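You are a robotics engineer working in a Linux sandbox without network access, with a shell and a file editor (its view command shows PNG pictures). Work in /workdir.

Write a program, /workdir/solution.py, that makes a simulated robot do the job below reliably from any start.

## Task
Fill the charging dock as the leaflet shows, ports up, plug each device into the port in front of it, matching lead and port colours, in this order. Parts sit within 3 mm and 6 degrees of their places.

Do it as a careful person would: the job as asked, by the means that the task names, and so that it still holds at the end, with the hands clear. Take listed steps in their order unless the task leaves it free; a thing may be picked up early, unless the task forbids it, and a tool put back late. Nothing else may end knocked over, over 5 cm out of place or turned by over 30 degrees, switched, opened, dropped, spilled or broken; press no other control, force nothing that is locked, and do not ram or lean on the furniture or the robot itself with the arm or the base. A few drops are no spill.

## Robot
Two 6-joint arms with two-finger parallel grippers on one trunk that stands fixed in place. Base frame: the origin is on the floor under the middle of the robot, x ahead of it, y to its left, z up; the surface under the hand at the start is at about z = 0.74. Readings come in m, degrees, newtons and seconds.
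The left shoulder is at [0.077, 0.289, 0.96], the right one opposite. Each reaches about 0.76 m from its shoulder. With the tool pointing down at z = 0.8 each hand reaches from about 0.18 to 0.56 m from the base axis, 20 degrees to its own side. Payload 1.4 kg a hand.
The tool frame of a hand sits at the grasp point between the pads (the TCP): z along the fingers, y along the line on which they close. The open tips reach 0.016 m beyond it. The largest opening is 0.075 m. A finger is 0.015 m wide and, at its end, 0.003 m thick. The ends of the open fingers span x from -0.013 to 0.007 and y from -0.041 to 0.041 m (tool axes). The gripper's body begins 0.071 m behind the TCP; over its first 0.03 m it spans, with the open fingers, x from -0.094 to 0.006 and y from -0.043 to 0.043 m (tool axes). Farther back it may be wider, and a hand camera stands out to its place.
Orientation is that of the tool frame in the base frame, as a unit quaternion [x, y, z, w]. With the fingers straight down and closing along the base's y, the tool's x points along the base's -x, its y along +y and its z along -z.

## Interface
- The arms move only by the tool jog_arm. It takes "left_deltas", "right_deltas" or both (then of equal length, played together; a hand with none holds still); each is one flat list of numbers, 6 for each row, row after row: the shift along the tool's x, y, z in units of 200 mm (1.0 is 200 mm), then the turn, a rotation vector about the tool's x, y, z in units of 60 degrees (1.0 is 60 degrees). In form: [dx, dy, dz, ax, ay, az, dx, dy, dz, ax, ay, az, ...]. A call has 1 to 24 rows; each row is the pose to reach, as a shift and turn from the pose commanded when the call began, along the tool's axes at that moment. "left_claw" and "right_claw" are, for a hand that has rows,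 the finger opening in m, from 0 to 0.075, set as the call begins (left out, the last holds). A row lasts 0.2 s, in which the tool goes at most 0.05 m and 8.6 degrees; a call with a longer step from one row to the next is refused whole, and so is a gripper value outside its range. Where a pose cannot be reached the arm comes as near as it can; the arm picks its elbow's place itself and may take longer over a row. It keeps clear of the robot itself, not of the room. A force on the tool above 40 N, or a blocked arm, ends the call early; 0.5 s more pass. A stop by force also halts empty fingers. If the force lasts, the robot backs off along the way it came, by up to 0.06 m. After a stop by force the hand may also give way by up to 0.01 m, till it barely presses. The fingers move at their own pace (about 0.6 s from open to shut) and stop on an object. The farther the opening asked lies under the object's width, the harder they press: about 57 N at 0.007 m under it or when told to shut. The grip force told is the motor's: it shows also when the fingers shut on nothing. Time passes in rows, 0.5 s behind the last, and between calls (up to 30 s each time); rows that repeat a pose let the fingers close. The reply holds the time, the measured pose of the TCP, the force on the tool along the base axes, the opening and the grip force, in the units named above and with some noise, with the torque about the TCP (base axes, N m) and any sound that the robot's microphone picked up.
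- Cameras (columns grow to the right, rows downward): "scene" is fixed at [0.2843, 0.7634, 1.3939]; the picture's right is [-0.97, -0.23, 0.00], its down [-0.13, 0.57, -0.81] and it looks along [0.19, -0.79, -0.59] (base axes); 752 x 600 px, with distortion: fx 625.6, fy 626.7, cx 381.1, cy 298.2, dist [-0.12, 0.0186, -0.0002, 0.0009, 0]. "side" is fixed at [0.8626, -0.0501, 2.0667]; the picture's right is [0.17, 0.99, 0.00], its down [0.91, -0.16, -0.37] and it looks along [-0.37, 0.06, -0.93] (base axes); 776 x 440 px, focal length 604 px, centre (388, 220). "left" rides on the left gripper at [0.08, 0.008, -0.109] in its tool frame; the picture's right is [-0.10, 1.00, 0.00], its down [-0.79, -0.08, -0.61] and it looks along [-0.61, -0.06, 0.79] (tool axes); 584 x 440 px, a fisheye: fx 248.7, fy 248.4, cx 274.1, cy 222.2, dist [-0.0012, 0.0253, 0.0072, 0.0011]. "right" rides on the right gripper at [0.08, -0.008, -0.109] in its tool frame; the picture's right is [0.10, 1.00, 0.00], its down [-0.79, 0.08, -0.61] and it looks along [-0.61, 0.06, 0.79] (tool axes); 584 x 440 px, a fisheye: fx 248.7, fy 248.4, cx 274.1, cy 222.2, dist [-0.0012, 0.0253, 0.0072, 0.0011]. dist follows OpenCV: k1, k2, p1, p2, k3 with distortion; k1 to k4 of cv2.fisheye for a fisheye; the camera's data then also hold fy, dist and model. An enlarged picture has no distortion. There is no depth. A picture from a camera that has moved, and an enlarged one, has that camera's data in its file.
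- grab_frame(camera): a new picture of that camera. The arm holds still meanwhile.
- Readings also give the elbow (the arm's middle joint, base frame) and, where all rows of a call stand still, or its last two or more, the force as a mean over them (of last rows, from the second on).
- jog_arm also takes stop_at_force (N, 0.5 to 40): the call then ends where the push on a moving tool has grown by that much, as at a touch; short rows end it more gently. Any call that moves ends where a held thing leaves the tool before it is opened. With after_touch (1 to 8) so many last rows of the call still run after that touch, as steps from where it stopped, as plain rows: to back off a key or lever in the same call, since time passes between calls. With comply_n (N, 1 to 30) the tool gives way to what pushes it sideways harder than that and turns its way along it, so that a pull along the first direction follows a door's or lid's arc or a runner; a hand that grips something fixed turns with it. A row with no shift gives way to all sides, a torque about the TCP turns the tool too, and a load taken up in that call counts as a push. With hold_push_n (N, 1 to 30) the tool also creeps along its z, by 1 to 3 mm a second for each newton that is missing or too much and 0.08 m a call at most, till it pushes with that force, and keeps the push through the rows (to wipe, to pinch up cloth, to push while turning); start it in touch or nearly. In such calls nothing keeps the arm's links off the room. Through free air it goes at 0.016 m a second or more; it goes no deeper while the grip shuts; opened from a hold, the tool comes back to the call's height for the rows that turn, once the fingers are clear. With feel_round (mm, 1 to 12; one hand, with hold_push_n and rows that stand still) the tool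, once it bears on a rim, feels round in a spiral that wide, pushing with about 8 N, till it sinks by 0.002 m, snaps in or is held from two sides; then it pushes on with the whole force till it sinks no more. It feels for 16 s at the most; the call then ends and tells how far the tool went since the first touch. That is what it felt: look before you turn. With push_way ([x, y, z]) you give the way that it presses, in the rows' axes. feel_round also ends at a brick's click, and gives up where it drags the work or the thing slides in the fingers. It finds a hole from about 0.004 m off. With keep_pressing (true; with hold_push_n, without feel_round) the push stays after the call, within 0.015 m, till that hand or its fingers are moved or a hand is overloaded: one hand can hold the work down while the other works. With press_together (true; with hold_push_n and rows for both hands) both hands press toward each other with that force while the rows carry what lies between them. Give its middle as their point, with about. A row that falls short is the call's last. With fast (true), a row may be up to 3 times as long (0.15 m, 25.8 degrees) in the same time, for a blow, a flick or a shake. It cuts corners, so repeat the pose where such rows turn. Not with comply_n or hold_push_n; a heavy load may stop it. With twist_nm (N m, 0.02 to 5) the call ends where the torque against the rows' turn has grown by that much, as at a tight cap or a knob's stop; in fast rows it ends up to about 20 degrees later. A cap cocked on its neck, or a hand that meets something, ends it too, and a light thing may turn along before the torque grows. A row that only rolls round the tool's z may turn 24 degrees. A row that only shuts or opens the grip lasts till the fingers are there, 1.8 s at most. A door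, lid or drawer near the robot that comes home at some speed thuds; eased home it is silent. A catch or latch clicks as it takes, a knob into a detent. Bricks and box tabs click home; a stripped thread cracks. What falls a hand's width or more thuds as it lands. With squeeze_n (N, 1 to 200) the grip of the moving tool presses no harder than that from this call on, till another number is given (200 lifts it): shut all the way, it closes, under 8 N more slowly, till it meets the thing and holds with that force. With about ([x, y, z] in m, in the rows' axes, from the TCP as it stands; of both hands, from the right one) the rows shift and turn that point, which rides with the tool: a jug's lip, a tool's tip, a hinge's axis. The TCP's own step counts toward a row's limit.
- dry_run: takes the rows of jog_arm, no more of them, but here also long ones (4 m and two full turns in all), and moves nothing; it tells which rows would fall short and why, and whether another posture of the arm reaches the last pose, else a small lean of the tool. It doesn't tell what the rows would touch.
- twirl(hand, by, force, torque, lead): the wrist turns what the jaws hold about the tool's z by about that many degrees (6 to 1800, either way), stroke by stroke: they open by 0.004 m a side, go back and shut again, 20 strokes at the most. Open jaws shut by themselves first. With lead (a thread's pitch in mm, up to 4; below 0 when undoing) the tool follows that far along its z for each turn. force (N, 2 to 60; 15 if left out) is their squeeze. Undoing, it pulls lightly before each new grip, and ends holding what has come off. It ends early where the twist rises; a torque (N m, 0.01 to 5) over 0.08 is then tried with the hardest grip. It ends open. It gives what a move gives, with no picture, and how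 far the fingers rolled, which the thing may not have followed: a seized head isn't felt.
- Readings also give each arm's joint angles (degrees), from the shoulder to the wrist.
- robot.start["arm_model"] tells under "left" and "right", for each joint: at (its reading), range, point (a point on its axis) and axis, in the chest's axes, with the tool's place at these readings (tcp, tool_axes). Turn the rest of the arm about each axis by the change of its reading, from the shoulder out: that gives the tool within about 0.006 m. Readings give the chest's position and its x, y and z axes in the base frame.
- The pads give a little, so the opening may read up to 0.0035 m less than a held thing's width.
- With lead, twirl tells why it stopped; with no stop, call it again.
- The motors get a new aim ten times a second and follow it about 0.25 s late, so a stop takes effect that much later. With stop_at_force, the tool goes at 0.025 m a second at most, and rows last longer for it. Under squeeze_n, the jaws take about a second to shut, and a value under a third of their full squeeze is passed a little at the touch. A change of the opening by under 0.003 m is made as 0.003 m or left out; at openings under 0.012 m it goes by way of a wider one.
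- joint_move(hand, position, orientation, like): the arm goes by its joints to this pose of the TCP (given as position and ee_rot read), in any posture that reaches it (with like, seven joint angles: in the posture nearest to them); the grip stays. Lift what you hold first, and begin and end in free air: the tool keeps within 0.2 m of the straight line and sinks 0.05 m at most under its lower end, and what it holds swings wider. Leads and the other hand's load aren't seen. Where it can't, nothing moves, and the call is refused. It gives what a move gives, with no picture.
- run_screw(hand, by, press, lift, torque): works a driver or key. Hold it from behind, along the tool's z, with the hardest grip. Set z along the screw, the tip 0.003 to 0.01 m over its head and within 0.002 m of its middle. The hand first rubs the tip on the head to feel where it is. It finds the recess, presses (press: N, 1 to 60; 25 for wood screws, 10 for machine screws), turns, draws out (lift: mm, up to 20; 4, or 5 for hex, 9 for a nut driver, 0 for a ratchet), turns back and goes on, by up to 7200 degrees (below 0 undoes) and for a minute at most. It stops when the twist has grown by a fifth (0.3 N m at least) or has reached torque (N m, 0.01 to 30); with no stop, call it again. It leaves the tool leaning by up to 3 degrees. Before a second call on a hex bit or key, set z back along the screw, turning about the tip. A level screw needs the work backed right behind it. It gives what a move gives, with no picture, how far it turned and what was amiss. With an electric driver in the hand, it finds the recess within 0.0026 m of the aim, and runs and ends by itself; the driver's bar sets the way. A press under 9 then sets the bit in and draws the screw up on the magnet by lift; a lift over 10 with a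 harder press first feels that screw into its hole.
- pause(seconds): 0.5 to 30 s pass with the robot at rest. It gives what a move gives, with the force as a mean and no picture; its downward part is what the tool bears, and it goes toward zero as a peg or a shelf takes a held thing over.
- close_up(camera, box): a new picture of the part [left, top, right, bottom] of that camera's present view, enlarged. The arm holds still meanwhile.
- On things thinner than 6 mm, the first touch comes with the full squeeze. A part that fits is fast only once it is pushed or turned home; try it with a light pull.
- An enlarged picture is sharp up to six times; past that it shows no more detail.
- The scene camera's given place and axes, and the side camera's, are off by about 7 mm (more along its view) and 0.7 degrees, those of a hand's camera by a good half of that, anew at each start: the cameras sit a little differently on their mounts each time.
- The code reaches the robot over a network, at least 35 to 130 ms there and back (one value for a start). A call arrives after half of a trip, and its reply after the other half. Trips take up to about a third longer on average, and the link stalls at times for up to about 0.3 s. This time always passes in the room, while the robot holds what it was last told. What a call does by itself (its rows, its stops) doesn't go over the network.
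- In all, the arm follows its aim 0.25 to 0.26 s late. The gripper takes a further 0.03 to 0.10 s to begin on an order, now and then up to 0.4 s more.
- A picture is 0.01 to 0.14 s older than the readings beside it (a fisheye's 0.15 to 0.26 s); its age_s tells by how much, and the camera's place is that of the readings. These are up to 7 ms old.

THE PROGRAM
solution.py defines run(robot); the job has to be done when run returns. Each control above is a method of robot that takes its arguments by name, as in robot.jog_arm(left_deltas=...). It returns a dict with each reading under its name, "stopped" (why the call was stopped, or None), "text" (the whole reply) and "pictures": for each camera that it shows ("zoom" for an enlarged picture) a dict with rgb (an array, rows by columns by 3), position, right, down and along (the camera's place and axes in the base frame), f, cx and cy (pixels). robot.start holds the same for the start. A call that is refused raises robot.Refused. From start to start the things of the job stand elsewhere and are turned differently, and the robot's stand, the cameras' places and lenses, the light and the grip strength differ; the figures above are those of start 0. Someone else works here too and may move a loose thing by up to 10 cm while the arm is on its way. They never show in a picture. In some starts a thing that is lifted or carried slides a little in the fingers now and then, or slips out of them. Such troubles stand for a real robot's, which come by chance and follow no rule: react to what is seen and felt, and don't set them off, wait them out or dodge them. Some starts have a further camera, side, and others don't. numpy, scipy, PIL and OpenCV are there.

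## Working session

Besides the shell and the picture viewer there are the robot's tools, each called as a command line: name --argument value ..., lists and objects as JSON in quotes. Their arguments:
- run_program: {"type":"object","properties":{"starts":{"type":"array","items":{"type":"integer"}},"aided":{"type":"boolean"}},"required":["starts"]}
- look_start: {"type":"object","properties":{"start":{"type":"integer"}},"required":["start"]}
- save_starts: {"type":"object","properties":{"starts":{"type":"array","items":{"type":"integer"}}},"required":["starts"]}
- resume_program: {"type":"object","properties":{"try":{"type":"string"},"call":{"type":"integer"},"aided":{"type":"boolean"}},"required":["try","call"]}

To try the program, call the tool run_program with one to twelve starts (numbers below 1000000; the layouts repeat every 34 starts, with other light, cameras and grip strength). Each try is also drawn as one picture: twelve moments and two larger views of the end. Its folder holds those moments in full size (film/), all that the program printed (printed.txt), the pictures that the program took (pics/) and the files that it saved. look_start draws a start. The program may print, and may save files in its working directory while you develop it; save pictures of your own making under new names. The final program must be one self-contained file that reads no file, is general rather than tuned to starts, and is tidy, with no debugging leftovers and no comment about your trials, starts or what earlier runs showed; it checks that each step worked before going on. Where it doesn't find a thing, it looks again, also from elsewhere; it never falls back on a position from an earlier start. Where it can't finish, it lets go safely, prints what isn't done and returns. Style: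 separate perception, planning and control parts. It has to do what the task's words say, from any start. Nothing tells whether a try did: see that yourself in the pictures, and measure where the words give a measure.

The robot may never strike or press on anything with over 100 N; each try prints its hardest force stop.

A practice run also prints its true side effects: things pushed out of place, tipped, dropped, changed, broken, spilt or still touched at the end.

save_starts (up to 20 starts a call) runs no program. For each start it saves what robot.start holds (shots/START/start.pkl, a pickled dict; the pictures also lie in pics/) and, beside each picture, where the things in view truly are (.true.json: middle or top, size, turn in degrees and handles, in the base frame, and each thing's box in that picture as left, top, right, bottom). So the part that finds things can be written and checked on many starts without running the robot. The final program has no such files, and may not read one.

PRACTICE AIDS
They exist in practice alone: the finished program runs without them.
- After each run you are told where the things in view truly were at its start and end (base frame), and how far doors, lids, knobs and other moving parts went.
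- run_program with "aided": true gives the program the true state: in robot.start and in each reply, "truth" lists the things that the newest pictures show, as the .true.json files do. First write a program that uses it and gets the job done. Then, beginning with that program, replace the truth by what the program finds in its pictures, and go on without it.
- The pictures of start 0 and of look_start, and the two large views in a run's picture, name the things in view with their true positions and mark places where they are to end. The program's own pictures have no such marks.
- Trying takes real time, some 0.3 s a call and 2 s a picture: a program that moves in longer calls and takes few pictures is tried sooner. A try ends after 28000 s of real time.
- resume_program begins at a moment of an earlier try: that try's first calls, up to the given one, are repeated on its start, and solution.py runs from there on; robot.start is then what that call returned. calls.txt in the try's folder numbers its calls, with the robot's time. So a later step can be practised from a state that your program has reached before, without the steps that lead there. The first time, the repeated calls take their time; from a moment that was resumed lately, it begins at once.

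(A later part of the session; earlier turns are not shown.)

```bash
cd /workdir && cat src/70_arm.py src/50_kin.py exp/log.py
```

```text
# ======================================================================
# Control: one arm
# ======================================================================

ROW_UNITS = np.r_[[0.2] * 3, [np.radians(60)] * 3]


class Arm:
    """Moves one arm to true poses and takes pictures with its camera.

    `offset` is what the calibration was last seen to miss; it fades as the hand goes elsewhere.
    """

    MOST_TRIM, NEGLIGIBLE = spreads(5, 1.5), spreads(0, 0.3)

    def __init__(self, robot, name, chain):
        self.robot, self.name, self.chain = robot, name, chain
        self.lens = View(robot.start["pictures"][name])
        self.calibration = Calibration(chain, inverse(chain.tool) @ self.lens.told)
        self.planner = Planner(chain, self.calibration)
        self.table = self.lens.table
        self.partner, self.heard = None, set()
        self.take(robot.start)
        self.command = self.reading
        self.load = NO_LOAD
        self.offset, self.trim = np.zeros(6), np.zeros(6)

    def take(self, reply):
        rotation = Rotation.from_quat(reply[f"{self.name}_ee_rot"]).as_matrix()
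        self.reading = pose(reply[f"{self.name}_position"], rotation)
        self.opening = float(np.clip(reply[f"{self.name}_width"], 0, WIDE_OPEN))
        self.force, self.squeeze = np.array(reply[f"{self.name}_ft_force"]), reply[f"{self.name}_finger_force"]
        self.heard |= {sound for sound in ("snap", "pop") if sound in str(reply.get("heard"))}

    @property
    def tool(self):
        """Where the tool truly is."""
        return nudged(self.calibration.true_tool(self.reading), self.offset)

    @property
    def aim(self):
        """Where the tool would be if nothing held it back."""
        return nudged(self.calibration.true_tool(self.command), self.offset)

    def solids(self):
        return self.planner.solids(self.tool, self.opening)

    def play(self, tools, rest=1, claw=None, **options):
        """Runs through true poses, one a row. Tells whether it got to the end; a hard knock is a setback."""
        tools = np.concatenate([tools] + [tools[-1:]] * rest) @ inverse(nudged(np.eye(4), self.offset))
        readings = self.calibration.reading_for(tools)
        if claw is not None:
            options[f"{self.name}_claw"] = float(np.clip(claw, 0, WIDE_OPEN))
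        for rows in np.array_split(readings, -(-len(readings) // 24)):
            deltas = (gap(self.command, rows) / ROW_UNITS).ravel().tolist()
            try:
                reply = self.robot.jog_arm(**{f"{self.name}_deltas": deltas}, **options)
            except self.robot.Refused as refusal:
                raise Setback(f"the {self.name} arm refused a move: {refusal}") from None
            self.take(reply)
            self.command = rows[-1]
            if reply["stopped"] or "out of reach" in reply["text"]:
                self.command = self.reading
                if reply["stopped"] and "as much as was asked" in reply["stopped"]:
                    return False
                raise Setback(f"the {self.name} arm was stopped: {reply['stopped'] or 'out of reach'}")
        return True

    def slide(self, tool, step=12 * MM, **options):
        """Goes straight to a pose."""
        return self.play(line(self.aim, tool, step), **options)

    def travel(self, tool, solids, pace=1.0):
        """Goes to a pose by a free way."""
        corners = self.planner.route(self.aim, tool, solids + self.partner.solids(), self.opening, self.load)
        legs = [self.planner.sweep(a, b, pace * 42 * MM, pace * 7.5) for a, b in zip(corners, corners[1:])]
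        rows = np.concatenate([np.concatenate([leg, leg[-1:]]) for leg in legs])
        distances, angles = apart(self.aim, rows)
        offsets = np.minimum.accumulate(np.exp(-(distances / 0.12) ** 2 - (angles / 45) ** 2))[:, None] * self.offset
        self.offset, self.trim = offsets[-1], np.zeros(6)
        self.play(nudged(rows, self.offset - offsets))
        distance, angle = apart(self.command, self.reading)
        if distance > 4 * MM or angle > 0.8:
            self.command = self.reading
            self.slide(tool)

    def settle(self, tool, swing_degrees=1.0):
        """Goes to a pose close by, rocks the joints' friction off there and makes up for any sag."""
        rocking = ((-1) ** np.arange(9) * np.linspace(1, 0, 9))[:, None] * spreads(0, swing_degrees)
        for _ in range(2):
            self.play(np.concatenate([line(self.aim, tool, 6 * MM), nudged(tool, rocking)]), rest=0)
            lag = gap(self.command, self.reading)
            if np.all(np.abs(lag) < spreads(1.5, 0.5)):
                return
            trim = np.clip(self.trim + 0.8 * lag, -self.MOST_TRIM, self.MOST_TRIM)
            self.command, self.trim = nudged(self.command, trim - self.trim), trim

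    def make_up(self, point=np.eye(4), share=1.0):
        """Adds to the coming moves a share of what a frame on the hand lags behind its aim, but for the last bit of its turn."""
        lag = gap(self.command @ point, self.reading @ point)
        lag -= np.clip(lag, -self.NEGLIGIBLE, self.NEGLIGIBLE)
        self.command = nudged(self.command @ point, lag * share) @ inverse(point)

    def set_fingers(self, opening, **options):
        self.play(self.aim[None], rest=3, claw=opening, **options)

    def reopen(self, opening, solids):
        """Changes the opening of empty fingers, first rising till they have the room."""
        if abs(opening - self.opening) > 3 * MM:
            tools = shifted(self.aim, lattice((0, -0.03), [0], (0, 0.025, 0.05, 0.09)))
            room = np.min([self.planner.clearance(tools, solids, width) for width in np.linspace(self.opening, opening, 7)], 0)
            best = np.where(self.planner.slack(tools) > 2, np.minimum(room, 7 * MM), -1).argmax()
            if best:
                self.travel(tools[best], solids)
            self.set_fingers(opening)

    def rise(self, solids):
        """Goes up, and a little back if it must, till the hand is well clear."""
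        tools = shifted(self.aim, lattice((0, -0.03), [0], np.arange(0, 0.17, 0.02)))
        room = np.minimum(self.planner.clearance(tools, solids, self.opening, self.load), Planner.MARGIN)
        best = np.where(self.planner.slack(tools) > 2, room, -1).argmax()
        if best:
            self.slide(tools[best], 20 * MM)

    def placed(self, view):
        view.frame = self.tool @ self.calibration.mount
        view.blockers = [solid.placed(self.tool) for solid in gripper_solids(self.opening)] + self.partner.solids()
        return view

    def posed(self, picture):
        view = View(picture, self.table)
        self.reading = view.told @ inverse(self.calibration.nominal_mount)
        return self.placed(view)

    def ready(self):
        """The camera as it is now, for telling what it would see."""
        return self.placed(self.lens)

    def trust(self, view):
        """Takes the hand's pose from a view of its camera that has been set right."""
        self.offset = gap(self.calibration.true_tool(self.reading), view.frame @ inverse(self.calibration.mount))
        self.placed(view)

    def glance(self):
        """A wide picture."""
        return self.posed(self.robot.grab_frame(camera=self.name)["pictures"][self.name])

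    def look(self, points, margin=6):
        """A close picture of some points, as far as the camera covers them."""
        box = self.ready().box_around(points, margin)
        return self.posed(self.robot.close_up(camera=self.name, box=box)["pictures"]["zoom"])


# ======================================================================
# Planning: the arm's kinematics
# ======================================================================

JOINTS = [0, 1, 3, 4, 5, 6]
JOINT_STIFFNESS = np.array([154.0, 180.0, 209.0, 12.6, 13.4, 14.0])
DOWN = np.diag([-1.0, 1.0, -1.0])


def hand_rotation(yaw=0.0, tilt=0.0):
    """Fingers down and camera toward the robot, then tilted fingers-forward, then yawed."""
    return turn(Z, yaw) @ turn(-Y, tilt) @ DOWN


class Chain:
    """Forward and inverse kinematics of one arm. Angles are in degrees."""

    def __init__(self, model, chest):
        self.home = np.array(model["at"])[JOINTS]
        self.limits = np.array(model["range"])[JOINTS]
        self.points = apply(chest, np.array(model["point"])[JOINTS])
        self.axes = unit(np.array(model["axis"])[JOINTS] @ chest[:3, :3].T)
        self.tool = chest @ pose(model["tcp"], Rotation.from_matrix(np.array(model["tool_axes"]).T).as_matrix())
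        self.twists = pose(np.cross(self.points, self.axes), cross_matrix(self.axes)) - np.diag([0, 0, 0, 1])
        self.side = np.sign(self.points[0, 1])
        base, shoulder, elbow, wrist, knuckle, flange = self.points
        crossing = flange + self.axes[5] * np.dot(knuckle - flange, self.axes[5])
        self.crossing = np.r_[apply(inverse(self.tool), crossing), 1]
        self.root = np.r_[base[:2], shoulder[2]]
        self.lengths = np.linalg.norm([shoulder - self.root, elbow - shoulder, wrist - elbow, crossing - wrist], axis=1)
        self.zero = np.zeros(6)
        self.zero = self.home - self.solve(self.tool)[0]

    def links(self, angles):
        """Points and axes of the joints, and the pose of the tool."""
        changes = np.radians(angles - self.home)[..., None, None]
        steps = np.eye(4) + np.sin(changes) * self.twists + (1 - np.cos(changes)) * (self.twists @ self.twists)
        frames = np.stack(list(itertools.accumulate(np.moveaxis(steps, -3, 0), np.matmul)), -3)
        points = dot(frames[..., :3, :3], self.points[:, None]) + frames[..., :3, 3]
        return points, dot(frames[..., :3, :3], self.axes[:, None]), frames[..., 5, :, :] @ self.tool

    def forward(self, angles):
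        return self.links(angles)[2]

    def solve(self, tool):
        """Joint angles for a tool pose, and how many metres are left before the arm is stretched."""
        offset, upper, lower, drop = self.lengths
        crossing = (tool @ self.crossing)[..., :3] - self.root
        bearing = np.arctan2(crossing[..., 1], crossing[..., 0])
        out = unit(crossing * (1, 1, 0))
        tool_x, tool_y, tool_z = (tool[..., :3, k] for k in range(3))
        pitch = np.arctan2(dot(tool_z, out), tool_z[..., 2]) % (2 * np.pi)
        swing = np.arcsin(np.clip(dot(tool_z, np.cross(Z, out)), -1, 1))
        hinge = np.cos(pitch)[..., None] * out - np.sin(pitch)[..., None] * Z
        roll = np.arctan2(dot(hinge, tool_y), dot(hinge, tool_x))
        far = dot(crossing, out) - offset - drop * np.sin(pitch)
        high = crossing[..., 2] - drop * np.cos(pitch)
        span = np.hypot(far, high)
        bend = np.arccos(np.clip((span ** 2 - upper ** 2 - lower ** 2) / (2 * upper * lower), -1, 1))
        lean = np.arctan2(far, high) - np.arctan2(lower * np.sin(bend), upper + lower * np.cos(bend))
        angles = [-self.side * bearing, lean, bend, pitch - lean - bend, self.side * swing, self.side * roll]
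        return np.degrees(np.stack(angles, -1)) + self.zero, upper + lower - span

    def bearing(self, tool, point, newtons):
        """The aims at which the soft joints keep the tool at a pose while it pushes down at a point with each of some forces."""
        angles = self.solve(tool)[0]
        points, axes, model = self.links(angles)
        give = np.c_[newtons] * np.cross(axes, point - points)[:, 2] / JOINT_STIFFNESS
        return self.forward(angles - np.degrees(give)) @ inverse(model) @ tool

    def slack(self, tool):
        """Room to the nearest limit: degrees of a joint, or millimetres of stretch."""
        angles, spare = self.solve(tool)
        return np.minimum(np.minimum(angles - self.limits[:, 0], self.limits[:, 1] - angles).min(-1), spare / MM)


def chains_of(start):
    chest = pose(start["chest position"], Rotation.from_matrix(np.array(start["chest axes"]).T).as_matrix())
    return {hand: Chain(start["arm_model"][hand], chest) for hand in ("left", "right")}
import pickle as _pk, io as _io, zlib as _zl, base64 as _b64
def _shapes(g): return {s.name:s for s in (g['DIVIDER'],g['RACK'],*g['DEVICES'],*g['WIDE_PLUGS'],*g['NARROW_PLUGS'])}
def dump_job(job,g):
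    class P(_pk.Pickler):
        def persistent_id(s,o):
            n=type(o).__name__
            if n=='_Rec': return ('robot',)
            if n=='Shape': return ('shape',o.name)
            if isinstance(o,type) and g.get(o.__name__) is o: return ('class',o.__name__)
            if o is job.scene.cells: return ('cells',)
            if n=='ndarray' and o.ndim==3 and o.size>300000: return ('zeros',o.shape,o.dtype.str)
            if n=='Generator': return ('rng',)
    f=_io.BytesIO(); P(f,2).dump(job); return _b64.b85encode(_zl.compress(f.getvalue(),9)).decode()
def load_job(text,robot,g):
    class Un(_pk.Unpickler):
        def persistent_load(s,p):
            if p[0]=='robot': return robot
            if p[0]=='shape': return _shapes(g)[p[1]]
            if p[0]=='class': return g[p[1]]
            if p[0]=='cells': return g['Scene']().cells
            if p[0]=='rng': return np.random.default_rng(1)
            return np.zeros(p[1],p[2])
    return Un(_io.BytesIO(_zl.decompress(_b64.b85decode(text)))).load()
import pickle as _pk, builtins as _b, io as _io, traceback as _tb, time as _tm
class _Rec:
    def __init__(s, robot):
        s._r=robot; s.start=robot.start; s.Refused=robot.Refused; s.log=[('start',{},s._strip(robot.start))]
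    def _strip(s,r):
        d={k:v for k,v in r.items() if k!='pictures'}
        d['pictures']={k:{a:b for a,b in v.items() if a!='rgb'} for k,v in r.get('pictures',{}).items()}
        return d
    def __getattr__(s,name):
        if name.startswith('_'): raise AttributeError(name)
        f=getattr(s._r,name)
        def call(**kw):
            if _tm.time()-_T0>_LIMIT: raise KeyboardInterrupt
            try: r=f(**kw)
            except s.Refused as e:
                s.log.append((name,kw,{'refused':str(e)})); raise
            s.log.append((name,kw,s._strip(r))); return r
        return call
_run=run
_out=_io.StringIO()
_rec=None
def print(*a,**k):
    _b.print(f'[{len(_rec.log)-1 if _rec else 0}]',*a,**k,file=_out)
NOTES=[]
_VIEWS={}
_vinit=View.__init__
def _vi(self,picture,table=None):
    _vinit(self,picture,table); self.call=len(_rec.log)-1
    if self.call:
        for k,v in _VIEWS.items():
            if not isinstance(v,tuple) and k<self.call-60: _VIEWS[k]=_vpack(v)
        _VIEWS[self.call]=self
def _vpack(v): return (v.frame,v.table,[(s.corners,s.normals,s.offsets) for s in v.blockers])
View.__init__=_vi
_SNAPS={}
def SNAP(job): _SNAPS[len(_rec.log)-1]=dump_job(job,globals())
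def _snapped(f):
    def g(self,*a,**k):
        if _rec and len(_rec.log)-1 not in _SNAPS: SNAP(self)
        return f(self,*a,**k)
    return g
for _n in ('advance','connect','set_off','rearrange'):
    if hasattr(Job,_n): setattr(Job,_n,_snapped(getattr(Job,_n)))
U=np.r_[[1000]*3,[57.3]*3]
_T0=_tm.time(); _LIMIT=5400
_work=Job.work
def _w(self):
    try: _work(self)
    except Setback: raise
    except Exception:
        _tb.print_exc(file=_out); raise Setback('BUG')
Job.work=_w
def run(robot):
    global _rec,_T0
    _T0=_tm.time()
    np.set_printoptions(linewidth=200,suppress=True,precision=2)
    _rec=_Rec(robot); t0=_tm.time()
    try: _run(_rec)
    except BaseException:
        _tb.print_exc(limit=-3,file=_out)
    finally:
        print('real',int(_tm.time()-t0),'cpu',int(_tm.process_time()))
        _pk.dump((_rec.log,NOTES,{k:v if isinstance(v,tuple) else _vpack(v) for k,v in _VIEWS.items()}),open('log.pkl','wb'))
        _pk.dump(_SNAPS,open('snaps.pkl','wb'))
        open('out.txt','w').write(_out.getvalue())
        _b.print(_out.getvalue()[-250:])
```

```bash
cd /workdir && cat src/40_scene.py
```

```text
# ======================================================================
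# Perception: what is known of the table
# ======================================================================

UNEXPLORED = Solid.box(pose((0.5, 0, 0.81)), (0.64, 1.2, 0.15))
TABLE_AREA = np.array([(0.17, -0.66), (0.8, 0.62)])


class Canopy:
    """The room that the cord of a seated plug may take up: a mound around the plug's tail."""

    def __init__(self, tail):
        self.top = tail + 0.04 * Z
        self.corners = self.top + lattice((-0.15, 0.15), (-0.15, 0.15), (-0.3, 0))

    def distance(self, points):
        """How high points are above the mound."""
        aside = np.linalg.norm((points - self.top)[..., :2], axis=-1)
        return points[..., 2] - self.top[2] + 2 * np.maximum(aside - 0.045, 0)


@dataclass(eq=False)
class Place:
    """Where a part can be left: on the table, `depth` deep in its `host` or else in the dock, or to the other hand's `taking`."""
    seat: np.ndarray
    depth: float = 0.0
    host: "Part" = None
    fee: float = 0.0
    taking: "Grip" = None

    @property
    def frame(self):
        return self.seat if self.host is None else self.host.frame @ self.seat

    @property
    def is_socket(self):
        return self.host is not None and self.host.shape.has_port

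    @property
    def most_tilt(self):
        """How far from upright a hand may work here."""
        return 58 if self.depth else 100

    @property
    def mouth(self):
        return self.frame @ pose(self.depth * Z)


@dataclass(eq=False)
class Part:
    """A loose thing. It has no frame while it is lost or held, and no place unless it was left in one."""
    shape: Shape
    frame: np.ndarray = None
    place: Place = None
    snapped: bool = False

    @property
    def middle(self):
        return apply(self.frame, self.shape.body.centre)

    @property
    def tail(self):
        return apply(self.frame, self.shape.size[2] * Z)

    @property
    def depth(self):
        return self.place.depth if self.place else 0.0

    @property
    def solid(self):
        return self.shape.solid(self.frame)

    @property
    def standing(self):
        return self.frame is not None and self.frame[2, 2] > 0.9

    @property
    def is_loose_plug(self):
        return self.shape.is_plug and not self.depth

    @property
    def grip_frame(self):
        """The pose to plan a grip on."""
        return squared(self.shape, self.frame) if self.is_loose_plug else self.frame

    def sits_in(self, places):
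        """Whether the part is in one of some places, the right way up and all the way down."""
        if self.place not in places or not self.standing:
            return False
        return self.snapped if self.shape.is_plug else abs(self.height) < 3 * MM

    @property
    def height(self):
        """How far the part stands above its place."""
        return (inverse(self.place.frame) @ self.frame)[2, 3]

    def forget(self):
        self.frame, self.place, self.snapped = None, None, False


@dataclass(eq=False)
class Lead:
    """A lead's plugs, the dock's port and the device's socket that they belong in, and the `haunt` to look for them first."""
    wide: Part
    narrow: Part
    port: Place
    socket: Place
    haunt: np.ndarray = None
    tugs: int = 0
    attempts: int = 0

    @property
    def colour(self):
        return self.wide.shape.body.tint

    @property
    def ends(self):
        return (self.wide, self.port), (self.narrow, self.socket)

    @property
    def open_ends(self):
        return [(plug, goal) for plug, goal in self.ends if not plug.sits_in([goal])]

    @property
    def loose_plugs(self):
        return [plug for plug in (self.wide, self.narrow) if plug.is_loose_plug]

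    @property
    def lost_plugs(self):
        return [plug for plug in self.loose_plugs if plug.frame is None]

    @property
    def waiting_spot(self):
        """Where on the table a plug's tip is handiest: toward the right shoulder, with the cord stretched out from the port."""
        port = self.port.frame[:3, 3]
        back = np.clip(port[0] - 0.21, 0.2, 0.25)
        return np.array([port[0] - back, port[1] - np.sqrt(0.27 ** 2 - back ** 2), TABLE_Z])

    @property
    def outward(self):
        return unit((self.waiting_spot - self.port.frame[:3, 3]) * (1, 1, 0))

    @property
    def haunts(self):
        """Where a lead that has been handled is likely to be, each as a middle and half a width."""
        bay = (self.port.frame + self.socket.frame)[:3, 3] / 2 - 0.03 * X
        return [] if self.haunt is None else [(self.haunt, 0.09), (self.waiting_spot - 0.08 * self.outward, 0.16), (bay, 0.13)]

    @property
    def is_laid_out(self):
        """Whether the narrow plug will stay within reach when the wide one is taken to its port."""
        if len(self.loose_plugs) < 2 or self.tugs >= 3:
            return True
        return self.narrow.frame is not None and np.linalg.norm(self.narrow.middle - self.waiting_spot) < 0.085

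    def tether(self, plug=None):
        """Where the cord leaves a seated plug, other than the given one; None if there is none."""
        tails = [other.tail for other, _ in self.ends if other.depth and other is not plug]
        return tails[0] if tails else None

    def can_reach(self, point):
        return self.tether() is None or np.linalg.norm(point - self.tether()) < LEAD_LENGTH

    @property
    def tips(self):
        return np.array([plug.frame[:3, 3] for plug in self.loose_plugs if plug.frame is not None])

    def distance_to_tips(self, points):
        return np.linalg.norm(points[:, None] - self.tips, axis=-1).min(1)

    def place_at(self, plug, frame):
        """The port that a plug stands in if it has some pose, or else None."""
        goal = dict(self.ends)[plug]
        return goal if frame[2, 2] > 0.9 and apart(frame, goal.frame)[0] < 10 * MM else None

    def adopt(self, options, least_merit):
        """Gives the lost plugs the best poses on offer that go together. Tells whether none is lost then."""
        for merit, frame, plug in sorted(options, key=lambda option: -option[0]):
            gaps = [np.linalg.norm(apply(frame, plug.shape.body.centre) - other.middle) for other, _ in self.ends if other.frame is not None]
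            if merit > least_merit and plug.frame is None and all(11 * MM < length < LEAD_LENGTH for length in gaps):
                plug.frame, plug.place = frame, self.place_at(plug, frame)
                print("  plug", plug.shape.name, round(merit, 2), frame[:3, 3] * 1000, frame[:3, 2], frame[2, 0].round(2))
        return not self.lost_plugs

    def stir(self):
        """Forgets where the loose plugs were: the cord drags them along."""
        for plug in self.loose_plugs:
            plug.forget()


class Scene:
    """The dock and the parts, in a base frame that is pinned to the dock."""

    def __init__(self):
        self.dock, self.slots, self.pockets, self.leads = None, [], [], []
        self.rack = Part(RACK)
        self.rack_slots = [Place(slot, RACK.size[2] - slot[2, 3], self.rack) for slot in RACK_SLOTS]
        self.dividers = [Part(DIVIDER, None, place) for place in self.rack_slots[1:]]
        self.devices = [Part(DEVICES[0], None, self.rack_slots[0])] + [Part(shape) for shape in DEVICES[1:]]
        self.plugs, self.stand = [], ROBOT_STAND
        self.cells = level_grid(*TABLE_AREA.T, TABLE_Z, 4 * MM)
        self.bare = np.zeros(self.cells.shape[:2], bool)
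        self.surveyed = False

    @property
    def parts(self):
        return [self.rack, *self.dividers, *self.devices, *self.plugs]

    def set_dock(self, frame):
        self.dock = frame
        self.slots, self.pockets, ports = (
            [Place(frame @ pose((x, y, -depth)), depth) for y in ys]
            for x, ys, depth in ((ROW_X, SLOT_Y, SLOT_DEPTH), (ROW_X, BAY_Y, POCKET_DEPTH), (PORT_X, BAY_Y, WIDE_PLUGS[0].tip)))
        for wide, narrow, port, device in zip(WIDE_PLUGS, NARROW_PLUGS, ports, self.devices):
            socket = Place(pose((device.shape.size[2] - narrow.tip) * Z), narrow.tip, device)
            self.leads.append(Lead(Part(wide), Part(narrow), port, socket))
            self.plugs += self.leads[-1].loose_plugs

    def place_stand(self, shift):
        self.stand = [solid.placed(pose(shift)) for solid in ROBOT_STAND]

    def set_rack(self, frame):
        """Puts the rack somewhere, with all that stands in it."""
        self.rack.frame = frame
        for part in self.within(self.rack_slots):
            part.frame = part.place.frame

    def loose_ends(self):
        """What is not done yet."""
        ends = [(part, self.slots) for part in self.dividers]
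        ends += [(part, self.pockets[k:k + 1]) for k, part in enumerate(self.devices)]
        ends += [(plug, [goal]) for lead in self.leads for plug, goal in lead.ends]
        return [part for part, goals in ends if not part.sits_in(goals)]

    def lead_of(self, plug):
        return next(lead for lead in self.leads if plug in (lead.wide, lead.narrow))

    def within(self, places):
        return [part for part in self.parts if part.place in places]

    def empty(self, places):
        return [place for place in places if not any(part.place is place for part in self.parts)]

    def solids(self, *without):
        """Everything of known place, but for some parts."""
        solids = [part.solid for part in self.parts if part.frame is not None and part not in without]
        if self.dock is not None:
            solids += [solid.placed(self.dock) for solid in DOCK_SOLIDS]
        return solids + self.stand

    def canopies(self):
        return [Canopy(plug.tail) for plug in self.plugs if plug.depth]

    def stalks(self):
        """The first stretch of cord above each seated plug."""
        return [Solid.rod(plug.tail, plug.tail + 0.025 * Z, 10 * MM) for plug in self.plugs if plug.depth]

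    def obstacles(self, *without):
        """What an arm has to keep clear of: till the next survey after a surprise, that is the whole table."""
        return self.solids(*without) + self.canopies() + [UNEXPLORED] * (not self.surveyed)

    def landmarks(self, place, view):
        """The edges of what a deep place is in."""
        host = place.host
        if host is None:
            return DOCK_EDGES.placed(self.dock)
        edges = shape_edges(host.shape, view, host.frame)
        return (Edges.join([edges, RACK_EDGES]) if host is self.rack else edges).placed(host.frame)

    def note_bare(self, view):
        """Keeps track of where nothing lies on the table."""
        ratios = cv2.GaussianBlur(view.image, (0, 0), 0.8) / view.table
        other = np.max([likeness(ratios, name) for name in (*COLOURS, "black")], 0)
        bare = view.sample(view.project(self.cells), (other < 0.1 + 1.5 * likeness(ratios, "table")).astype(np.float32))
        seen = view.sees(self.cells, self.solids())
        self.bare[seen] = bare[seen] > 0.5

    def free_spots(self, part, room):
        """Points of the table with nothing else within some distance."""
        free = self.bare.copy()
        if part.frame is not None:
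            free |= part.solid.distance(self.cells + 3 * MM * Z) < 8 * MM
        for solid in self.solids(part):
            free &= solid.distance(self.cells + 3 * MM * Z) > 6 * MM
        spots = ndimage.distance_transform_edt(np.pad(free, 1), 4 * MM)[1:-1, 1:-1] > room
        return self.cells[::7, ::7][spots[::7, ::7]]
```

```bash
cd /workdir && cat src/54_plan.py src/38_leads.py src/34_search.py; cat res.py; cat src/36_fit.py
```

```text
# ======================================================================
# Planning: keeping clear
# ======================================================================

@dataclass
class Load:
    """What a hand carries: points in the tool frame, a length of lead that hangs down, and where a lead is tied."""
    points: np.ndarray
    hanging: float = 0.0
    tether: np.ndarray = None
    leash: float = 0.0

    def spare(self, tools):
        """How much farther from its tether the hand could go."""
        return np.inf if self.tether is None else self.leash - np.linalg.norm(tools[..., :3, 3] - self.tether, axis=-1)


NO_LOAD = Load(np.zeros((0, 3)))


def hand_spheres(openings):
    """Centres and radii of spheres that cover the hand at one or more openings, with least to spare at the fingertips."""
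    groups = []
    for z, opening in itertools.product((15.5, 11, 6, 0, -6, -12, -19, -27, -35, -44, -53, -62, -71), np.ravel(openings)):
        points = np.vstack(finger_section(z, opening, 3 + int((16 - z) / 12)))
        groups.append((points / MM, np.clip((10 - z) / 12, 0, 5)))
    groups += [(lattice((-80, -56, -32, -8), (-36, -12, 12, 36), [-86]), 22), (lattice([-44], [0], (-120, -150, -185)), 40),
               (lattice(range(0, 80, 13), (-5, 5), [-118]), 10), (lattice([87], (-9, 9), [-118]), 19)]
    return (np.vstack([points for points, _ in groups]) * MM,
            np.concatenate([np.full(len(points), radius) for points, radius in groups]) * MM)


class Planner:
    """Tests poses of one arm against the things around it and finds ways between them.

    `mishaps` are the poses in which the arm has had a setback.
    """

    MARGIN = 16 * MM
    EFFORT = np.array([1.0, 0.8, 0.6, 0.5, 0.5, 0.35])
    EXIT_SLOPES = np.array([0.15, 0.5, 0.15])

    def __init__(self, chain, calibration):
        self.chain, self.calibration = chain, calibration
        self.random, self.mishaps = np.random.default_rng(0), []

    def slack(self, tools):
        return self.chain.slack(self.calibration.reading_for(tools))

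    def reluctance(self, tools):
        """A fee for poses like those of earlier mishaps."""
        gaps = (apart(mishap, tools) for mishap in self.mishaps)
        return sum((3.0 * (distance < 0.05) * (angle < 20) for distance, angle in gaps), np.zeros(tools.shape[:-2]))

    def solids(self, tool, opening):
        """The arm's links, its wrist and then its gripper at a pose."""
        joints, axes, _ = self.calibration.bent(self.calibration.posture(self.calibration.reading_for(tool)))
        crossing = (tool @ self.chain.crossing)[:3]
        bones = [*joints[:4], crossing, crossing + 0.055 * self.chain.side * axes[4]]
        rods = [Solid.rod(start, end, 0.09) for start, end in zip(bones, bones[1:])]
        return rods + [solid.placed(tool) for solid in [*WRIST_SOLIDS, *gripper_solids(opening)]]

    def rooms(self, tools, obstacles, opening, load=NO_LOAD):
        """How far the arm and its load stay from the table and the solids, from the canopies and from the end of the leash."""
        hand, radii = hand_spheres(opening)
        joints, axes, _ = self.chain.links(self.chain.solve(tools)[0])
        forearm = joints[:, 2:3] + np.linspace(0.4, 1, 4)[:, None] * (joints[:, 3:4] - joints[:, 2:3])
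        motor = (tools @ self.chain.crossing)[:, None, :3] + 0.06 * self.chain.side * axes[:, 4:5]
        lead = tools[:, None, :3, 3] - np.arange(load.hanging - 0.025, 0, -0.02)[:, None] * Z
        centres = np.concatenate([apply(tools, np.vstack([hand, load.points])), forearm, motor, lead], 1)
        radii = np.r_[radii, np.zeros(len(load.points)), np.full(5, 0.047), np.full(lead.shape[1], 0.025)]
        radii = np.broadcast_to(radii, centres.shape[:2])
        hard, soft = centres[..., 2] - TABLE_Z - radii, np.full(radii.shape, np.inf)
        for obstacle in obstacles:
            low, high = obstacle.corners.min(0), obstacle.corners.max(0)
            near = np.maximum(low - centres, centres - high).max(-1) < radii + 2 * self.MARGIN
            room = soft if isinstance(obstacle, Canopy) else hard
            room[near] = np.minimum(room[near], obstacle.distance(centres[near]) - radii[near])
        return np.minimum(np.broadcast_arrays(hard.min(1), soft.min(1), load.spare(tools)), 2 * self.MARGIN).T

    def clearance(self, tools, obstacles, opening, load=NO_LOAD):
        return self.rooms(tools, obstacles, opening, load).min(1)

    def sweep(self, start, goal, step, degrees):
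        """Tool poses on the straight way between two sets of joint angles, without the first."""
        coarse = self.chain.forward(np.linspace(start, goal, 13))
        distance, angle = apart(coarse[:-1], coarse[1:])
        count = int(12 * max(distance.max() / step, angle.max() / degrees)) + 1
        return self.chain.forward(np.linspace(start, goal, count + 1)[1:])

    def route(self, start, goal, obstacles, opening, load=NO_LOAD):
        """Joint angles of the corners of a free way between two tool poses. It brushes cords only if it has to."""
        if self.slack(goal) < 0 or load.spare(goal) < -0.04:
            raise Setback("a pose is out of reach")
        solids = [obstacle for obstacle in obstacles if isinstance(obstacle, Solid)]
        for heeded, scatter in ((obstacles, 0.6), (obstacles, 1.0), (solids, 0.6), (solids, 1.0), (solids, 1.5), (solids, 1.5)):
            corners = self.find_way(np.array([start, goal]), scatter, heeded, opening, load)
            if corners is not None:
                if heeded is solids and len(solids) < len(obstacles): print("  BRUSH", start[:3, 3] * 1000, goal[:3, 3] * 1000)
                return corners
        raise Setback("no free way for the arm")

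    def find_way(self, ends, scatter, *setting):
        """The shortest way between two poses, by some random stopovers, on which the room grows as it leaves either end."""
        tight, end_slack = self.rooms(ends, *setting)[:, None], self.slack(ends).min()

        def free(a, b):
            tools = self.sweep(a, b, 12 * MM, 4.0)
            reach = np.array([distance + 0.002 * angle for distance, angle in (apart(end, tools) for end in ends)])
            needed = np.minimum(self.MARGIN, np.min(tight + self.EXIT_SLOPES * reach[..., None], 0)) - np.array([1.5, 8, 8]) * MM
            return self.slack(tools).min() > min(1.0, end_slack - 0.5) and np.all(self.rooms(tools, *setting) > needed)

        nodes = self.chain.solve(ends)[0]
        if free(*nodes):
            return nodes
        nodes = np.vstack([nodes, self.stopovers(ends, scatter, *setting)])
        cost = np.linalg.norm((nodes[:, None] - nodes) * self.EFFORT, axis=-1) + 8.0
        cost[0, 1] = cost[1, 0] = 0
        known = set()
        for _ in range(120):
            lengths, before = dijkstra(cost, indices=1, return_predecessors=True)
            if np.isinf(lengths[0]):
                break
            path = [0]
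            while path[-1] != 1:
                path.append(before[path[-1]])
            for a, b in zip(path, path[1:]):
                if (a, b) not in known and not free(nodes[a], nodes[b]):
                    cost[a, b] = cost[b, a] = 0
                    break
                known.add((a, b))
            else:
                return nodes[path]
        return None

    def stopovers(self, ends, scatter, *setting):
        """Free postures above both ends of a way and around its middle."""
        lifts = lattice((0, -0.03, -0.07, -0.12), [0], (0.025, 0.05, 0.09, 0.14, 0.2))
        above = np.concatenate([shifted(end, lifts) for end in ends])
        a, b = self.chain.solve(ends)[0]
        angles = a + self.random.random((300, 1)) * (b - a)
        angles += scatter * (self.random.normal(size=(300, 6)) * (8, 12, 14, 18, 10, 18) + (0, -10, 0, -8, 0, 0))
        tools = np.concatenate([above, self.chain.forward(np.clip(angles, *self.chain.limits.T))])
        tools = tools[self.slack(tools) > 3]
        return self.chain.solve(tools[self.clearance(tools, *setting) > self.MARGIN][:80])[0]

    def viewpoints(self, target, distances, solids, opening, elevation):
        """Free tool poses from which the camera looks down on a point, ahead of the fingers."""
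        count = 2500
        draw = lambda low, high: self.random.uniform(low, high, count)
        bearing = heading(target - self.chain.root)
        rotations = turn(Z, bearing) @ turn(X, draw(-30, 30)) @ hand_rotation(draw(-85, 85) - 0.4 * bearing, draw(-20, 55))
        sights = dot(rotations, (turn(-Y, draw(-2, 22)) @ Z)[:, None])
        eyes = target - sights * draw(*distances)[:, None]
        tools = pose(eyes - rotations @ self.calibration.mount[:3, 3], rotations)
        tools = tools[(self.slack(tools) > 7) & (-sights[:, 2] > np.sin(np.radians(elevation)))][:400]
        return tools[self.clearance(tools, solids, opening) > self.MARGIN] if len(tools) else tools


# ======================================================================
# Perception: leads
# ======================================================================

def plug_pivot(shape, frame):
    """A level frame in the middle of a lying plug, with x along its length."""
    return flat_pose(*apply(frame, shape.body.centre), heading(frame[:3, 2]))


def plug_poses(shape, views, evidence, spot, others):
    """Likely poses of a plug near a spot, each with a merit that grows with its colour's and its edges' agreement."""
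    low, high = np.maximum(spot - 0.045, (-1, -1, TABLE_Z + 3 * MM)), spot + (0.045, 0.045, 0.025)
    for score, frame, rests in search(shape, evidence, low, high, ROLLING, tumbling=True):
        prior = spreads([2, 2, 1.5], [6, 2 if rests else 5, 5])
        fits = [fit_part([view], shape, frame, plug_pivot(shape, frame), prior, others, FINE_REACHES[1:4]) for view in views]
        yield score + 0.1 * rests + sum(fit.support * fit.count for fit in fits) / max(sum(fit.count for fit in fits), 40), frame


def squared(shape, frame):
    """The pose that closing fingers give a lying plug: rolled flat or on edge, and down on the table if that is near."""
    stance = LYING[int(abs(frame[2, 0]) < 0.84 * abs(frame[2, 1]))]
    pitch = np.degrees(np.arcsin(frame[2, 2]))
    stance = turn(-Y, pitch * (abs(pitch) > 8)) @ stance
    middle = apply(frame, shape.body.centre)
    level = middle[2] - np.abs(stance[2]) @ shape.body.size / 2
    propped = TABLE_Z + 9 * MM * max(stance[2, 2], 0)
    return resting(shape, stance, middle, heading(frame[:3, 2]), propped if level < propped + 8 * MM else level)


def cord_filters(yaw):
    """Weights, on a grid of millimetres, that average along a cord and over the strip on either side of it."""
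    cells = lattice(range(-13, 14), range(-13, 14), [0]) @ turn(Z, yaw)
    along, across = (cells[:, k].reshape(27, 27) for k in (0, 1))
    bands = [np.clip(half + 0.5 - np.abs(across - middle), 0, 1) * (np.abs(along) < 7.5) for middle, half in ((0, 1), (-7, 2.5), (7, 2.5))]
    return [(band / band.sum()).astype(np.float32) for band in bands]


def cord_points(views, colour, low, high, solids):
    """Points where all views that see them show a cord on the table with room beside it, and its direction there."""
    grid, yaws = level_grid((low[0], high[0]), (low[1], high[1]), TABLE_Z + CORD_RADIUS, MM), np.arange(0, 180, 15.0)
    sharp, weakest, voters = 0.0, 1.0, 0
    for view in views:
        ratios = view.sample(view.project(grid)) / view.table
        own, table = likeness(ratios, colour), likeness(ratios, "table")
        anything = np.max([likeness(ratios, name) for name in (*COLOURS, "black")], 0)
        own, anything = ((layer / (layer + table + 0.12)).astype(np.float32) for layer in (own, anything))
        ridges = []
        for middle, *sides in map(cord_filters, yaws):
            ridges.append(cv2.filter2D(own, -1, middle) - np.maximum(*(cv2.filter2D(anything, -1, side) for side in sides)))
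        seen = ndimage.minimum_filter(np.kron(view.sees(grid[::4, ::4], solids), np.ones((4, 4), bool))[:len(grid), :grid.shape[1]], 13)
        sharp = sharp + np.maximum(ridges, 0) * seen
        weakest = np.minimum(weakest, np.where(seen, ndimage.maximum_filter(np.array(ridges), (3, 5, 5), mode="wrap"), 1))
        voters = voters + seen
    merit = sharp / np.maximum(voters, 1) * (weakest > 0.17) * (voters >= min(2, len(views)))
    best = merit.max(0)
    peaks = (best == ndimage.maximum_filter(best, 5)) & (best > 0.17)
    return grid[peaks], yaws[merit.argmax(0)[peaks]]


# ======================================================================
# Perception: searching for a part by its colour and silhouette
# ======================================================================

STANDING = np.eye(3)[None]
ROLLING = turn(Y, 90) @ turn(Z, np.arange(0, 180, 30.0))
LYING = ROLLING[::3]


class Evidence:
    """How much each pixel of a view looks like a tint, and how far the sight is free there.

    `solids` stand in the way, and so may anything of the `veils` tints. `alike` are known things
    of the same tint, which tell nothing new.
    """
    COARSE = 4

    def __init__(self, view, tint, solids, alike=(), veils=()):
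        self.view = view
        ratios = cv2.GaussianBlur(view.image, (0, 0), 0.6) / view.table
        own = likeness(ratios, tint)
        self.layer = (own / (own + likeness(ratios, "table") + 0.12)).astype(np.float32)
        columns, rows = np.meshgrid(np.arange(0, view.width + self.COARSE, self.COARSE),
                                    np.arange(0, view.height + self.COARSE, self.COARSE))
        ahead = view.eye + view.rays(np.stack([columns, rows], -1))
        depth = np.min([solid.entry(view.eye, ahead) for solid in [*view.blockers, *solids]], 0, initial=9.0)
        for solid in alike:
            depth[solid.entry(view.eye, ahead, MM) <= depth + 3 * MM] = 0
        coarse = view.sample(np.stack([columns, rows], -1).reshape(-1, 2)) / view.table
        for veil in veils:
            depth[likeness(coarse, veil) > 0.25 + likeness(coarse, "table")] = 0
        self.depth = ndimage.minimum_filter(depth.reshape(rows.shape), 2).astype(np.float32)

    def read(self, points, layer=None):
        """The layer's values at points, and whether they are in sight."""
        pixels = self.view.project(points)
        free = self.view.sample(pixels / self.COARSE, self.depth) + 4 * MM
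        seen = self.view.shows(pixels) & (np.linalg.norm(points - self.view.eye, axis=-1) < free)
        return self.view.sample(pixels, self.layer if layer is None else layer), seen

    def girth(self, points):
        """The radius of the largest ball close to each point that would show the tint all over."""
        inside = cv2.distanceTransform((self.layer > 0.45).astype(np.uint8), cv2.DIST_L2, 3)
        scales = self.view.focal[0] / np.linalg.norm(points - self.view.eye, axis=-1)
        radius, seen = self.read(points, ndimage.maximum_filter(inside, int(4 * MM * np.median(scales)) | 1))
        return radius / scales, seen


def agreement(shape, frames, evidence, margin):
    """How well the views bear out a part at each of a stack of poses, from below 0 up to 1."""
    block, axes = shape.body, frames[:, :3, :3].swapaxes(1, 2)
    centres, half = apply(frames, block.centre[None]), block.size / 2 - 0.3 * block.rounding
    core = apply(frames, block.centre + np.vstack([CUBE * (0.5, 0.3, 0.7), [(0, 0, 0)]]) * block.size)
    spots = apply(frames, shape.marks[:, :3])
    stations = np.array([-0.75, -0.25, 0.25, 0.75])[:, None] * (axes * half[:, None])[:, :, None, None]
    total, weight = np.zeros(len(frames)), np.full(len(frames), 0.25)
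    for witness in evidence:
        sight = centres - witness.view.eye
        distance = np.linalg.norm(sight, axis=-1)
        across = np.cross(axes, unit(sight))
        lengths = np.linalg.norm(across, axis=-1) * np.sqrt(half)
        lengths = (lengths / lengths.sum(1, keepdims=True) / 8)[:, :, None, None]
        across = unit(across)
        corners = (np.sign(across @ axes.swapaxes(1, 2)) * (1 - np.eye(3)) * half) @ axes
        sides = np.array([-1, 1])[:, None, None]
        rim = centres[:, None, None] + stations + sides * corners[:, :, None, None]
        step = np.maximum(margin, 1.3 * distance / witness.view.focal[0])[..., None, None, None]
        step = step * sides * across[:, :, None, None]
        (inner, inner_seen), (outer, outer_seen) = witness.read(rim - step), witness.read(rim + step)
        seen = lengths * (inner_seen & outer_seen)
        filled, core_seen = witness.read(core)
        marked, marks_seen = witness.read(spots)
        total += np.sum(seen * (inner - outer), axis=(1, 2, 3)) - 0.5 * np.mean(core_seen * np.maximum(0.75 - filled, 0), 1)
        total -= 0.07 * np.sum(marks_seen * np.maximum(np.abs(marked - shape.marks[:, 3]) - 0.25, 0), 1)
        weight += 0.85 * seen.sum(axis=(1, 2, 3)) + 0.15 * core_seen.mean(1)
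    return total / weight


def blobs(shape, evidence, low, high, count):
    """Points in a box where the views agree on a lump of the part's colour and thickness."""
    thickness, widest = np.sort(shape.body.size)[:2]
    step = np.clip(thickness / 2, 3.5 * MM, 8 * MM)
    grid = np.stack(np.meshgrid(*(np.arange(a, b, step) for a, b in zip(low, high)), indexing="ij"), -1)
    votes, voters = np.zeros(grid.shape[:3]), np.full(grid.shape[:3], 1.5)
    for witness in evidence:
        radius, seen = witness.girth(grid)
        votes += seen * (np.minimum(radius / (0.38 * thickness), 1) ** 2 * (radius < 0.8 * widest) - 0.3 * (radius == 0))
        voters += seen
    votes = ndimage.gaussian_filter(votes / voters, 0.8)
    peaks = (votes == ndimage.maximum_filter(votes, int(shape.body.size[2] / step * 0.6) | 1)) & (votes > 0.1)
    return grid[peaks][np.argsort(-votes[peaks])[:count]]


def evolve(shape, frames, evidence, freedom, random):
    """Breeds poses toward the best agreement. `freedom` tells which of the base's six axes may change."""
    size = shape.body.size
    for share in (1.0, 0.7, 0.5, 0.35, 0.25, 0.17, 0.1, 0.06):
        margin = np.clip(share * 0.12 * size.max(), 0.05 * size.max(), 0.45 * size.min())
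        scores = agreement(shape, frames, evidence, margin)
        best = np.argsort(-scores)[:max(4, int(24 * share))]
        parents = frames[np.resize(best, 160)]
        steps = random.normal(size=(160, 6)) * freedom * share * np.r_[[0.2 * size.max()] * 3, [0.45] * 3]
        steps *= random.random((160, 6)) < 0.6
        steps[:len(best)] = 0
        middles = apply(parents, shape.body.centre[None])[:, 0] + steps[:, :3]
        frames = pose(middles, spin(steps[:, 3:]) @ parents[:, :3, :3]) @ pose(-shape.body.centre)
    return float(scores[best[0]]), frames[0]


def resting(shape, stance, middles, yaws, level=TABLE_Z):
    """Poses of a part that rests on a level in a stance, with its middle above given points."""
    height = np.abs(stance[2]) @ shape.body.size / 2
    middles = np.asarray(middles) * (1, 1, 0) + (level + height) * Z
    return pose(middles, turn(Z, yaws) @ stance) @ pose(-shape.body.centre)


def search(shape, evidence, low, high, stances, tumbling=False, count=5):
    """Likely poses of a part in a box, each with its agreement and whether it rests flat, the best first."""
    random, size, broods = np.random.default_rng(0), shape.body.size, []
    for blob in blobs(shape, evidence, low, high, 4 * count):
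        scatter = blob + random.normal(size=(300, 3)) * 0.12 * size.max()
        for stance in stances:
            if blob[2] < TABLE_Z + np.abs(stance[2]) @ size + 12 * MM:
                broods.append((resting(shape, stance, scatter, random.uniform(0, 360, 300)), True))
        if tumbling:
            broods.append((pose(scatter, Rotation.random(300, random_state=random).as_matrix()) @ pose(-shape.body.centre), False))
    broods.sort(key=lambda brood: -agreement(shape, brood[0], evidence, 0.45 * size.min()).max())
    found = []
    for flat in (True, False):
        for frames in [frames for frames, rests in broods if rests == flat][:count]:
            score, frame = evolve(shape, frames, evidence, np.array([1, 1, 0, 0, 0, 1]) if flat else np.ones(6), random)
            found.append((score + 0.03 * flat, frame, flat))
    return sorted(found, key=lambda entry: -entry[0])
"""res.py RUN INDEX [script]: builds solution.py to go on from the last snapshot at or before my log index; prints the call to resume at."""
import sys,glob,pickle,os,re
run,idx=sys.argv[1],int(sys.argv[2]); d=glob.glob(f'/workdir/runs/{run}')[0]
sn=pickle.load(open(d+'/snaps.pkl','rb')); k=max(c for c in sn if c<=idx)
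m=re.search(r'^_BASE=(\d+)',open(d+'/solution.py').read(),re.M); base=int(m[1]) if m else 0
script=open(sys.argv[3]).read() if len(sys.argv)>3 else 'def go(job,robot): job.do()\n'
open('/workdir/exp/_resume.py','w').write(open('/workdir/exp/snap.py').read()+f'\n_BASE={base+k}\n_STATE={sn[k]!r}\n'+script+'''
def run(robot):
    job=load_job(_STATE,robot,globals())
    for a in job.arms:
        if not isinstance(a.load,Load): a.load=Load(a.load)
        if not hasattr(a,'partner'): a.partner,a.snapped=job.arms[a is job.arms[0]],False
        if not hasattr(a,'heard'):
            a.heard=set()
            for p in job.scene.plugs: p.snapped=bool(p.depth)
            for l in job.scene.leads:
                if l.handled: l.haunt=l.port.frame[:3,3]*(1,1,0)+(-0.1,-0.1,TABLE_Z)
    if job.scene.bare.shape!=job.scene.cells.shape[:2]: job.scene.bare=np.zeros(job.scene.cells.shape[:2],bool)
    go(job,robot)
''')
os.system('python3 /workdir/build.py /workdir/exp/_resume.py /workdir/exp/log.py'); print(os.path.basename(d),'index',k,'call',base+k, 'snaps',sorted(sn))


# ======================================================================
# Perception: measuring a part whose pose is roughly known
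# ======================================================================

FINE_REACHES = (4 * MM, 3 * MM, 2 * MM, 1.2 * MM, 0.8 * MM)
WIDE_REACHES = (11 * MM, 7 * MM, *FINE_REACHES)


def fit_part(views, shape, guess, pivot, prior, others, reaches=FINE_REACHES):
    """Fits a part's edges. `prior` tells how far it may shift and turn along the axes of the `pivot` frame."""
    inside = inverse(pivot) @ guess
    fit = fit_pose(views, lambda view, frame: shape_edges(shape, view, frame @ inside, others).placed(inside),
                   pivot, prior, reaches)
    carry = adjoint(inside)
    return Fit(fit.frame @ inside, carry.T @ fit.information @ carry, fit.support, fit.count)


def best_fit(views, shape, guess, pivot, prior, slack, others, enough, tries=20):
    """Fits a part near its guessed pose. Unless that has `enough` support, climbs on in steps as long as `slack`."""
    best, inside = fit_part(views, shape, guess, pivot, prior, others, FINE_REACHES[1:]), inverse(pivot) @ guess
    to_beat = best.support + 0.1
    for attempt, step in enumerate(np.random.default_rng(0).normal(size=(tries, 6)) * slack):
        if best.support > (0.86 if attempt else enough):
            break
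        start = nudged(best.frame @ inverse(inside), step * (attempt > 0))
        fit = fit_part(views, shape, start @ inside, start, slack, others, WIDE_REACHES[min(attempt, 1):])
        merit = fit.support - 0.008 * np.sum((gap(pivot, fit.frame @ inverse(inside)) / slack) ** 2)
        if merit > to_beat and fit.count > 0.9 * best.count:
            best, to_beat = fit, merit + 0.03
    return best


def port_up(view, shape, frame, others):
    """A device's pose, turned end for end if the view shows that its port is at the other end."""
    ends = frame, frame @ pose(shape.size[2] * Z, turn(X, 180))
    for end, other_end in (ends, ends[::-1]):
        rim = socket_edges(shape)
        points = apply(end, rim.points)
        if unit(view.eye - points[0]) @ end[:3, 2] > 0.4 and view.sees(points, others).all():
            found = match_edges(view, rim, end, 2.5 * MM, faintest=9.0)
            return end if len(found.points) > 0.4 * found.sought else other_end
    return frame


def colour_share(views, shape, frame, others):
    """How much of what the views show of a part's place has the part's colour."""
    block = shape.body
    points = apply(frame, block.centre + lattice(*[(-0.3, -0.1, 0.1, 0.3)] * 3) * block.size)
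    ratios = np.vstack([view.sample(view.project(points[view.sees(points, others)])) / view.table for view in views])
    return float(np.mean(likeness(ratios, block.tint) > 0.08 + likeness(ratios, "table"))) if len(ratios) else 0.0


def anchor(view, edges, others, shift_mm):
    """Moves a view so that edges of known place show where they belong. Tells whether that worked."""
    edges = edges[view.sees(edges.points, others)]
    if len(edges.points) < 25:
        return False
    middle = pose(edges.points.mean(0))
    model = edges.placed(inverse(middle))
    fit = fit_pose([view], lambda *_: model, middle, spreads(shift_mm, 0.15 * shift_mm), (2.2 * shift_mm * MM, *FINE_REACHES))
    print("   anchor", round(fit.support, 2), fit.count, gap(middle, fit.frame) * U)
    if fit.support > 0.5:
        view.frame = middle @ inverse(fit.frame) @ view.frame
    return fit.support > 0.5


def anchor_at_socket(view, mouth, others, shift_mm):
    """Moves a view across its line of sight so that a socket's dark hole shows where it belongs. Tells whether that worked."""
    edges = Edges.rectangle((0, 0, 0), SOCKET_HOLE, corner=0.3 * MM, step=0.5 * MM)
    sides = edges.across @ (1, 2, 0)
    edges = edges.placed(mouth)
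    seen = view.sees(edges.points, others) & (unit(view.eye - mouth[:3, 3])[2] > 0.12)
    scale = view.focal[0] / (inverse(view.frame) @ mouth)[2, 3]
    steps = np.arange(-2.5, 2.51, 1 / 30) * shift_mm * MM
    shifts = lattice(steps, steps, [0])
    light = np.log(view.image.mean(-1) + 10)
    rim, hole = (view.sample(view.project(edges.points + out * MM * edges.across) + scale * shifts[:, None, :2], light) for out in (0.35, -0.55))
    contrast = np.tanh((rim - hole) / 0.2)
    means = [contrast[:, seen & (sides == side)].mean(1) for side in set(sides[seen]) if np.sum(seen & (sides == side)) > 2]
    if len(means) < 2:
        return False
    merit = (np.mean(means, 0) + np.min(means, 0)) / 2 - 0.02 * (np.linalg.norm(shifts, axis=1) / (shift_mm * MM)) ** 2
    best = (merit > merit.max() - 0.04) & (np.linalg.norm(shifts - shifts[merit.argmax()], axis=1) < 0.6 * MM)
    print("   socket", round(merit.max(), 2), len(means), shifts[best].mean(0)[:2] * 1000)
    if merit.max() > 0.6:
        view.frame = view.frame @ pose(-shifts[best].mean(0))
    return merit.max() > 0.6
```

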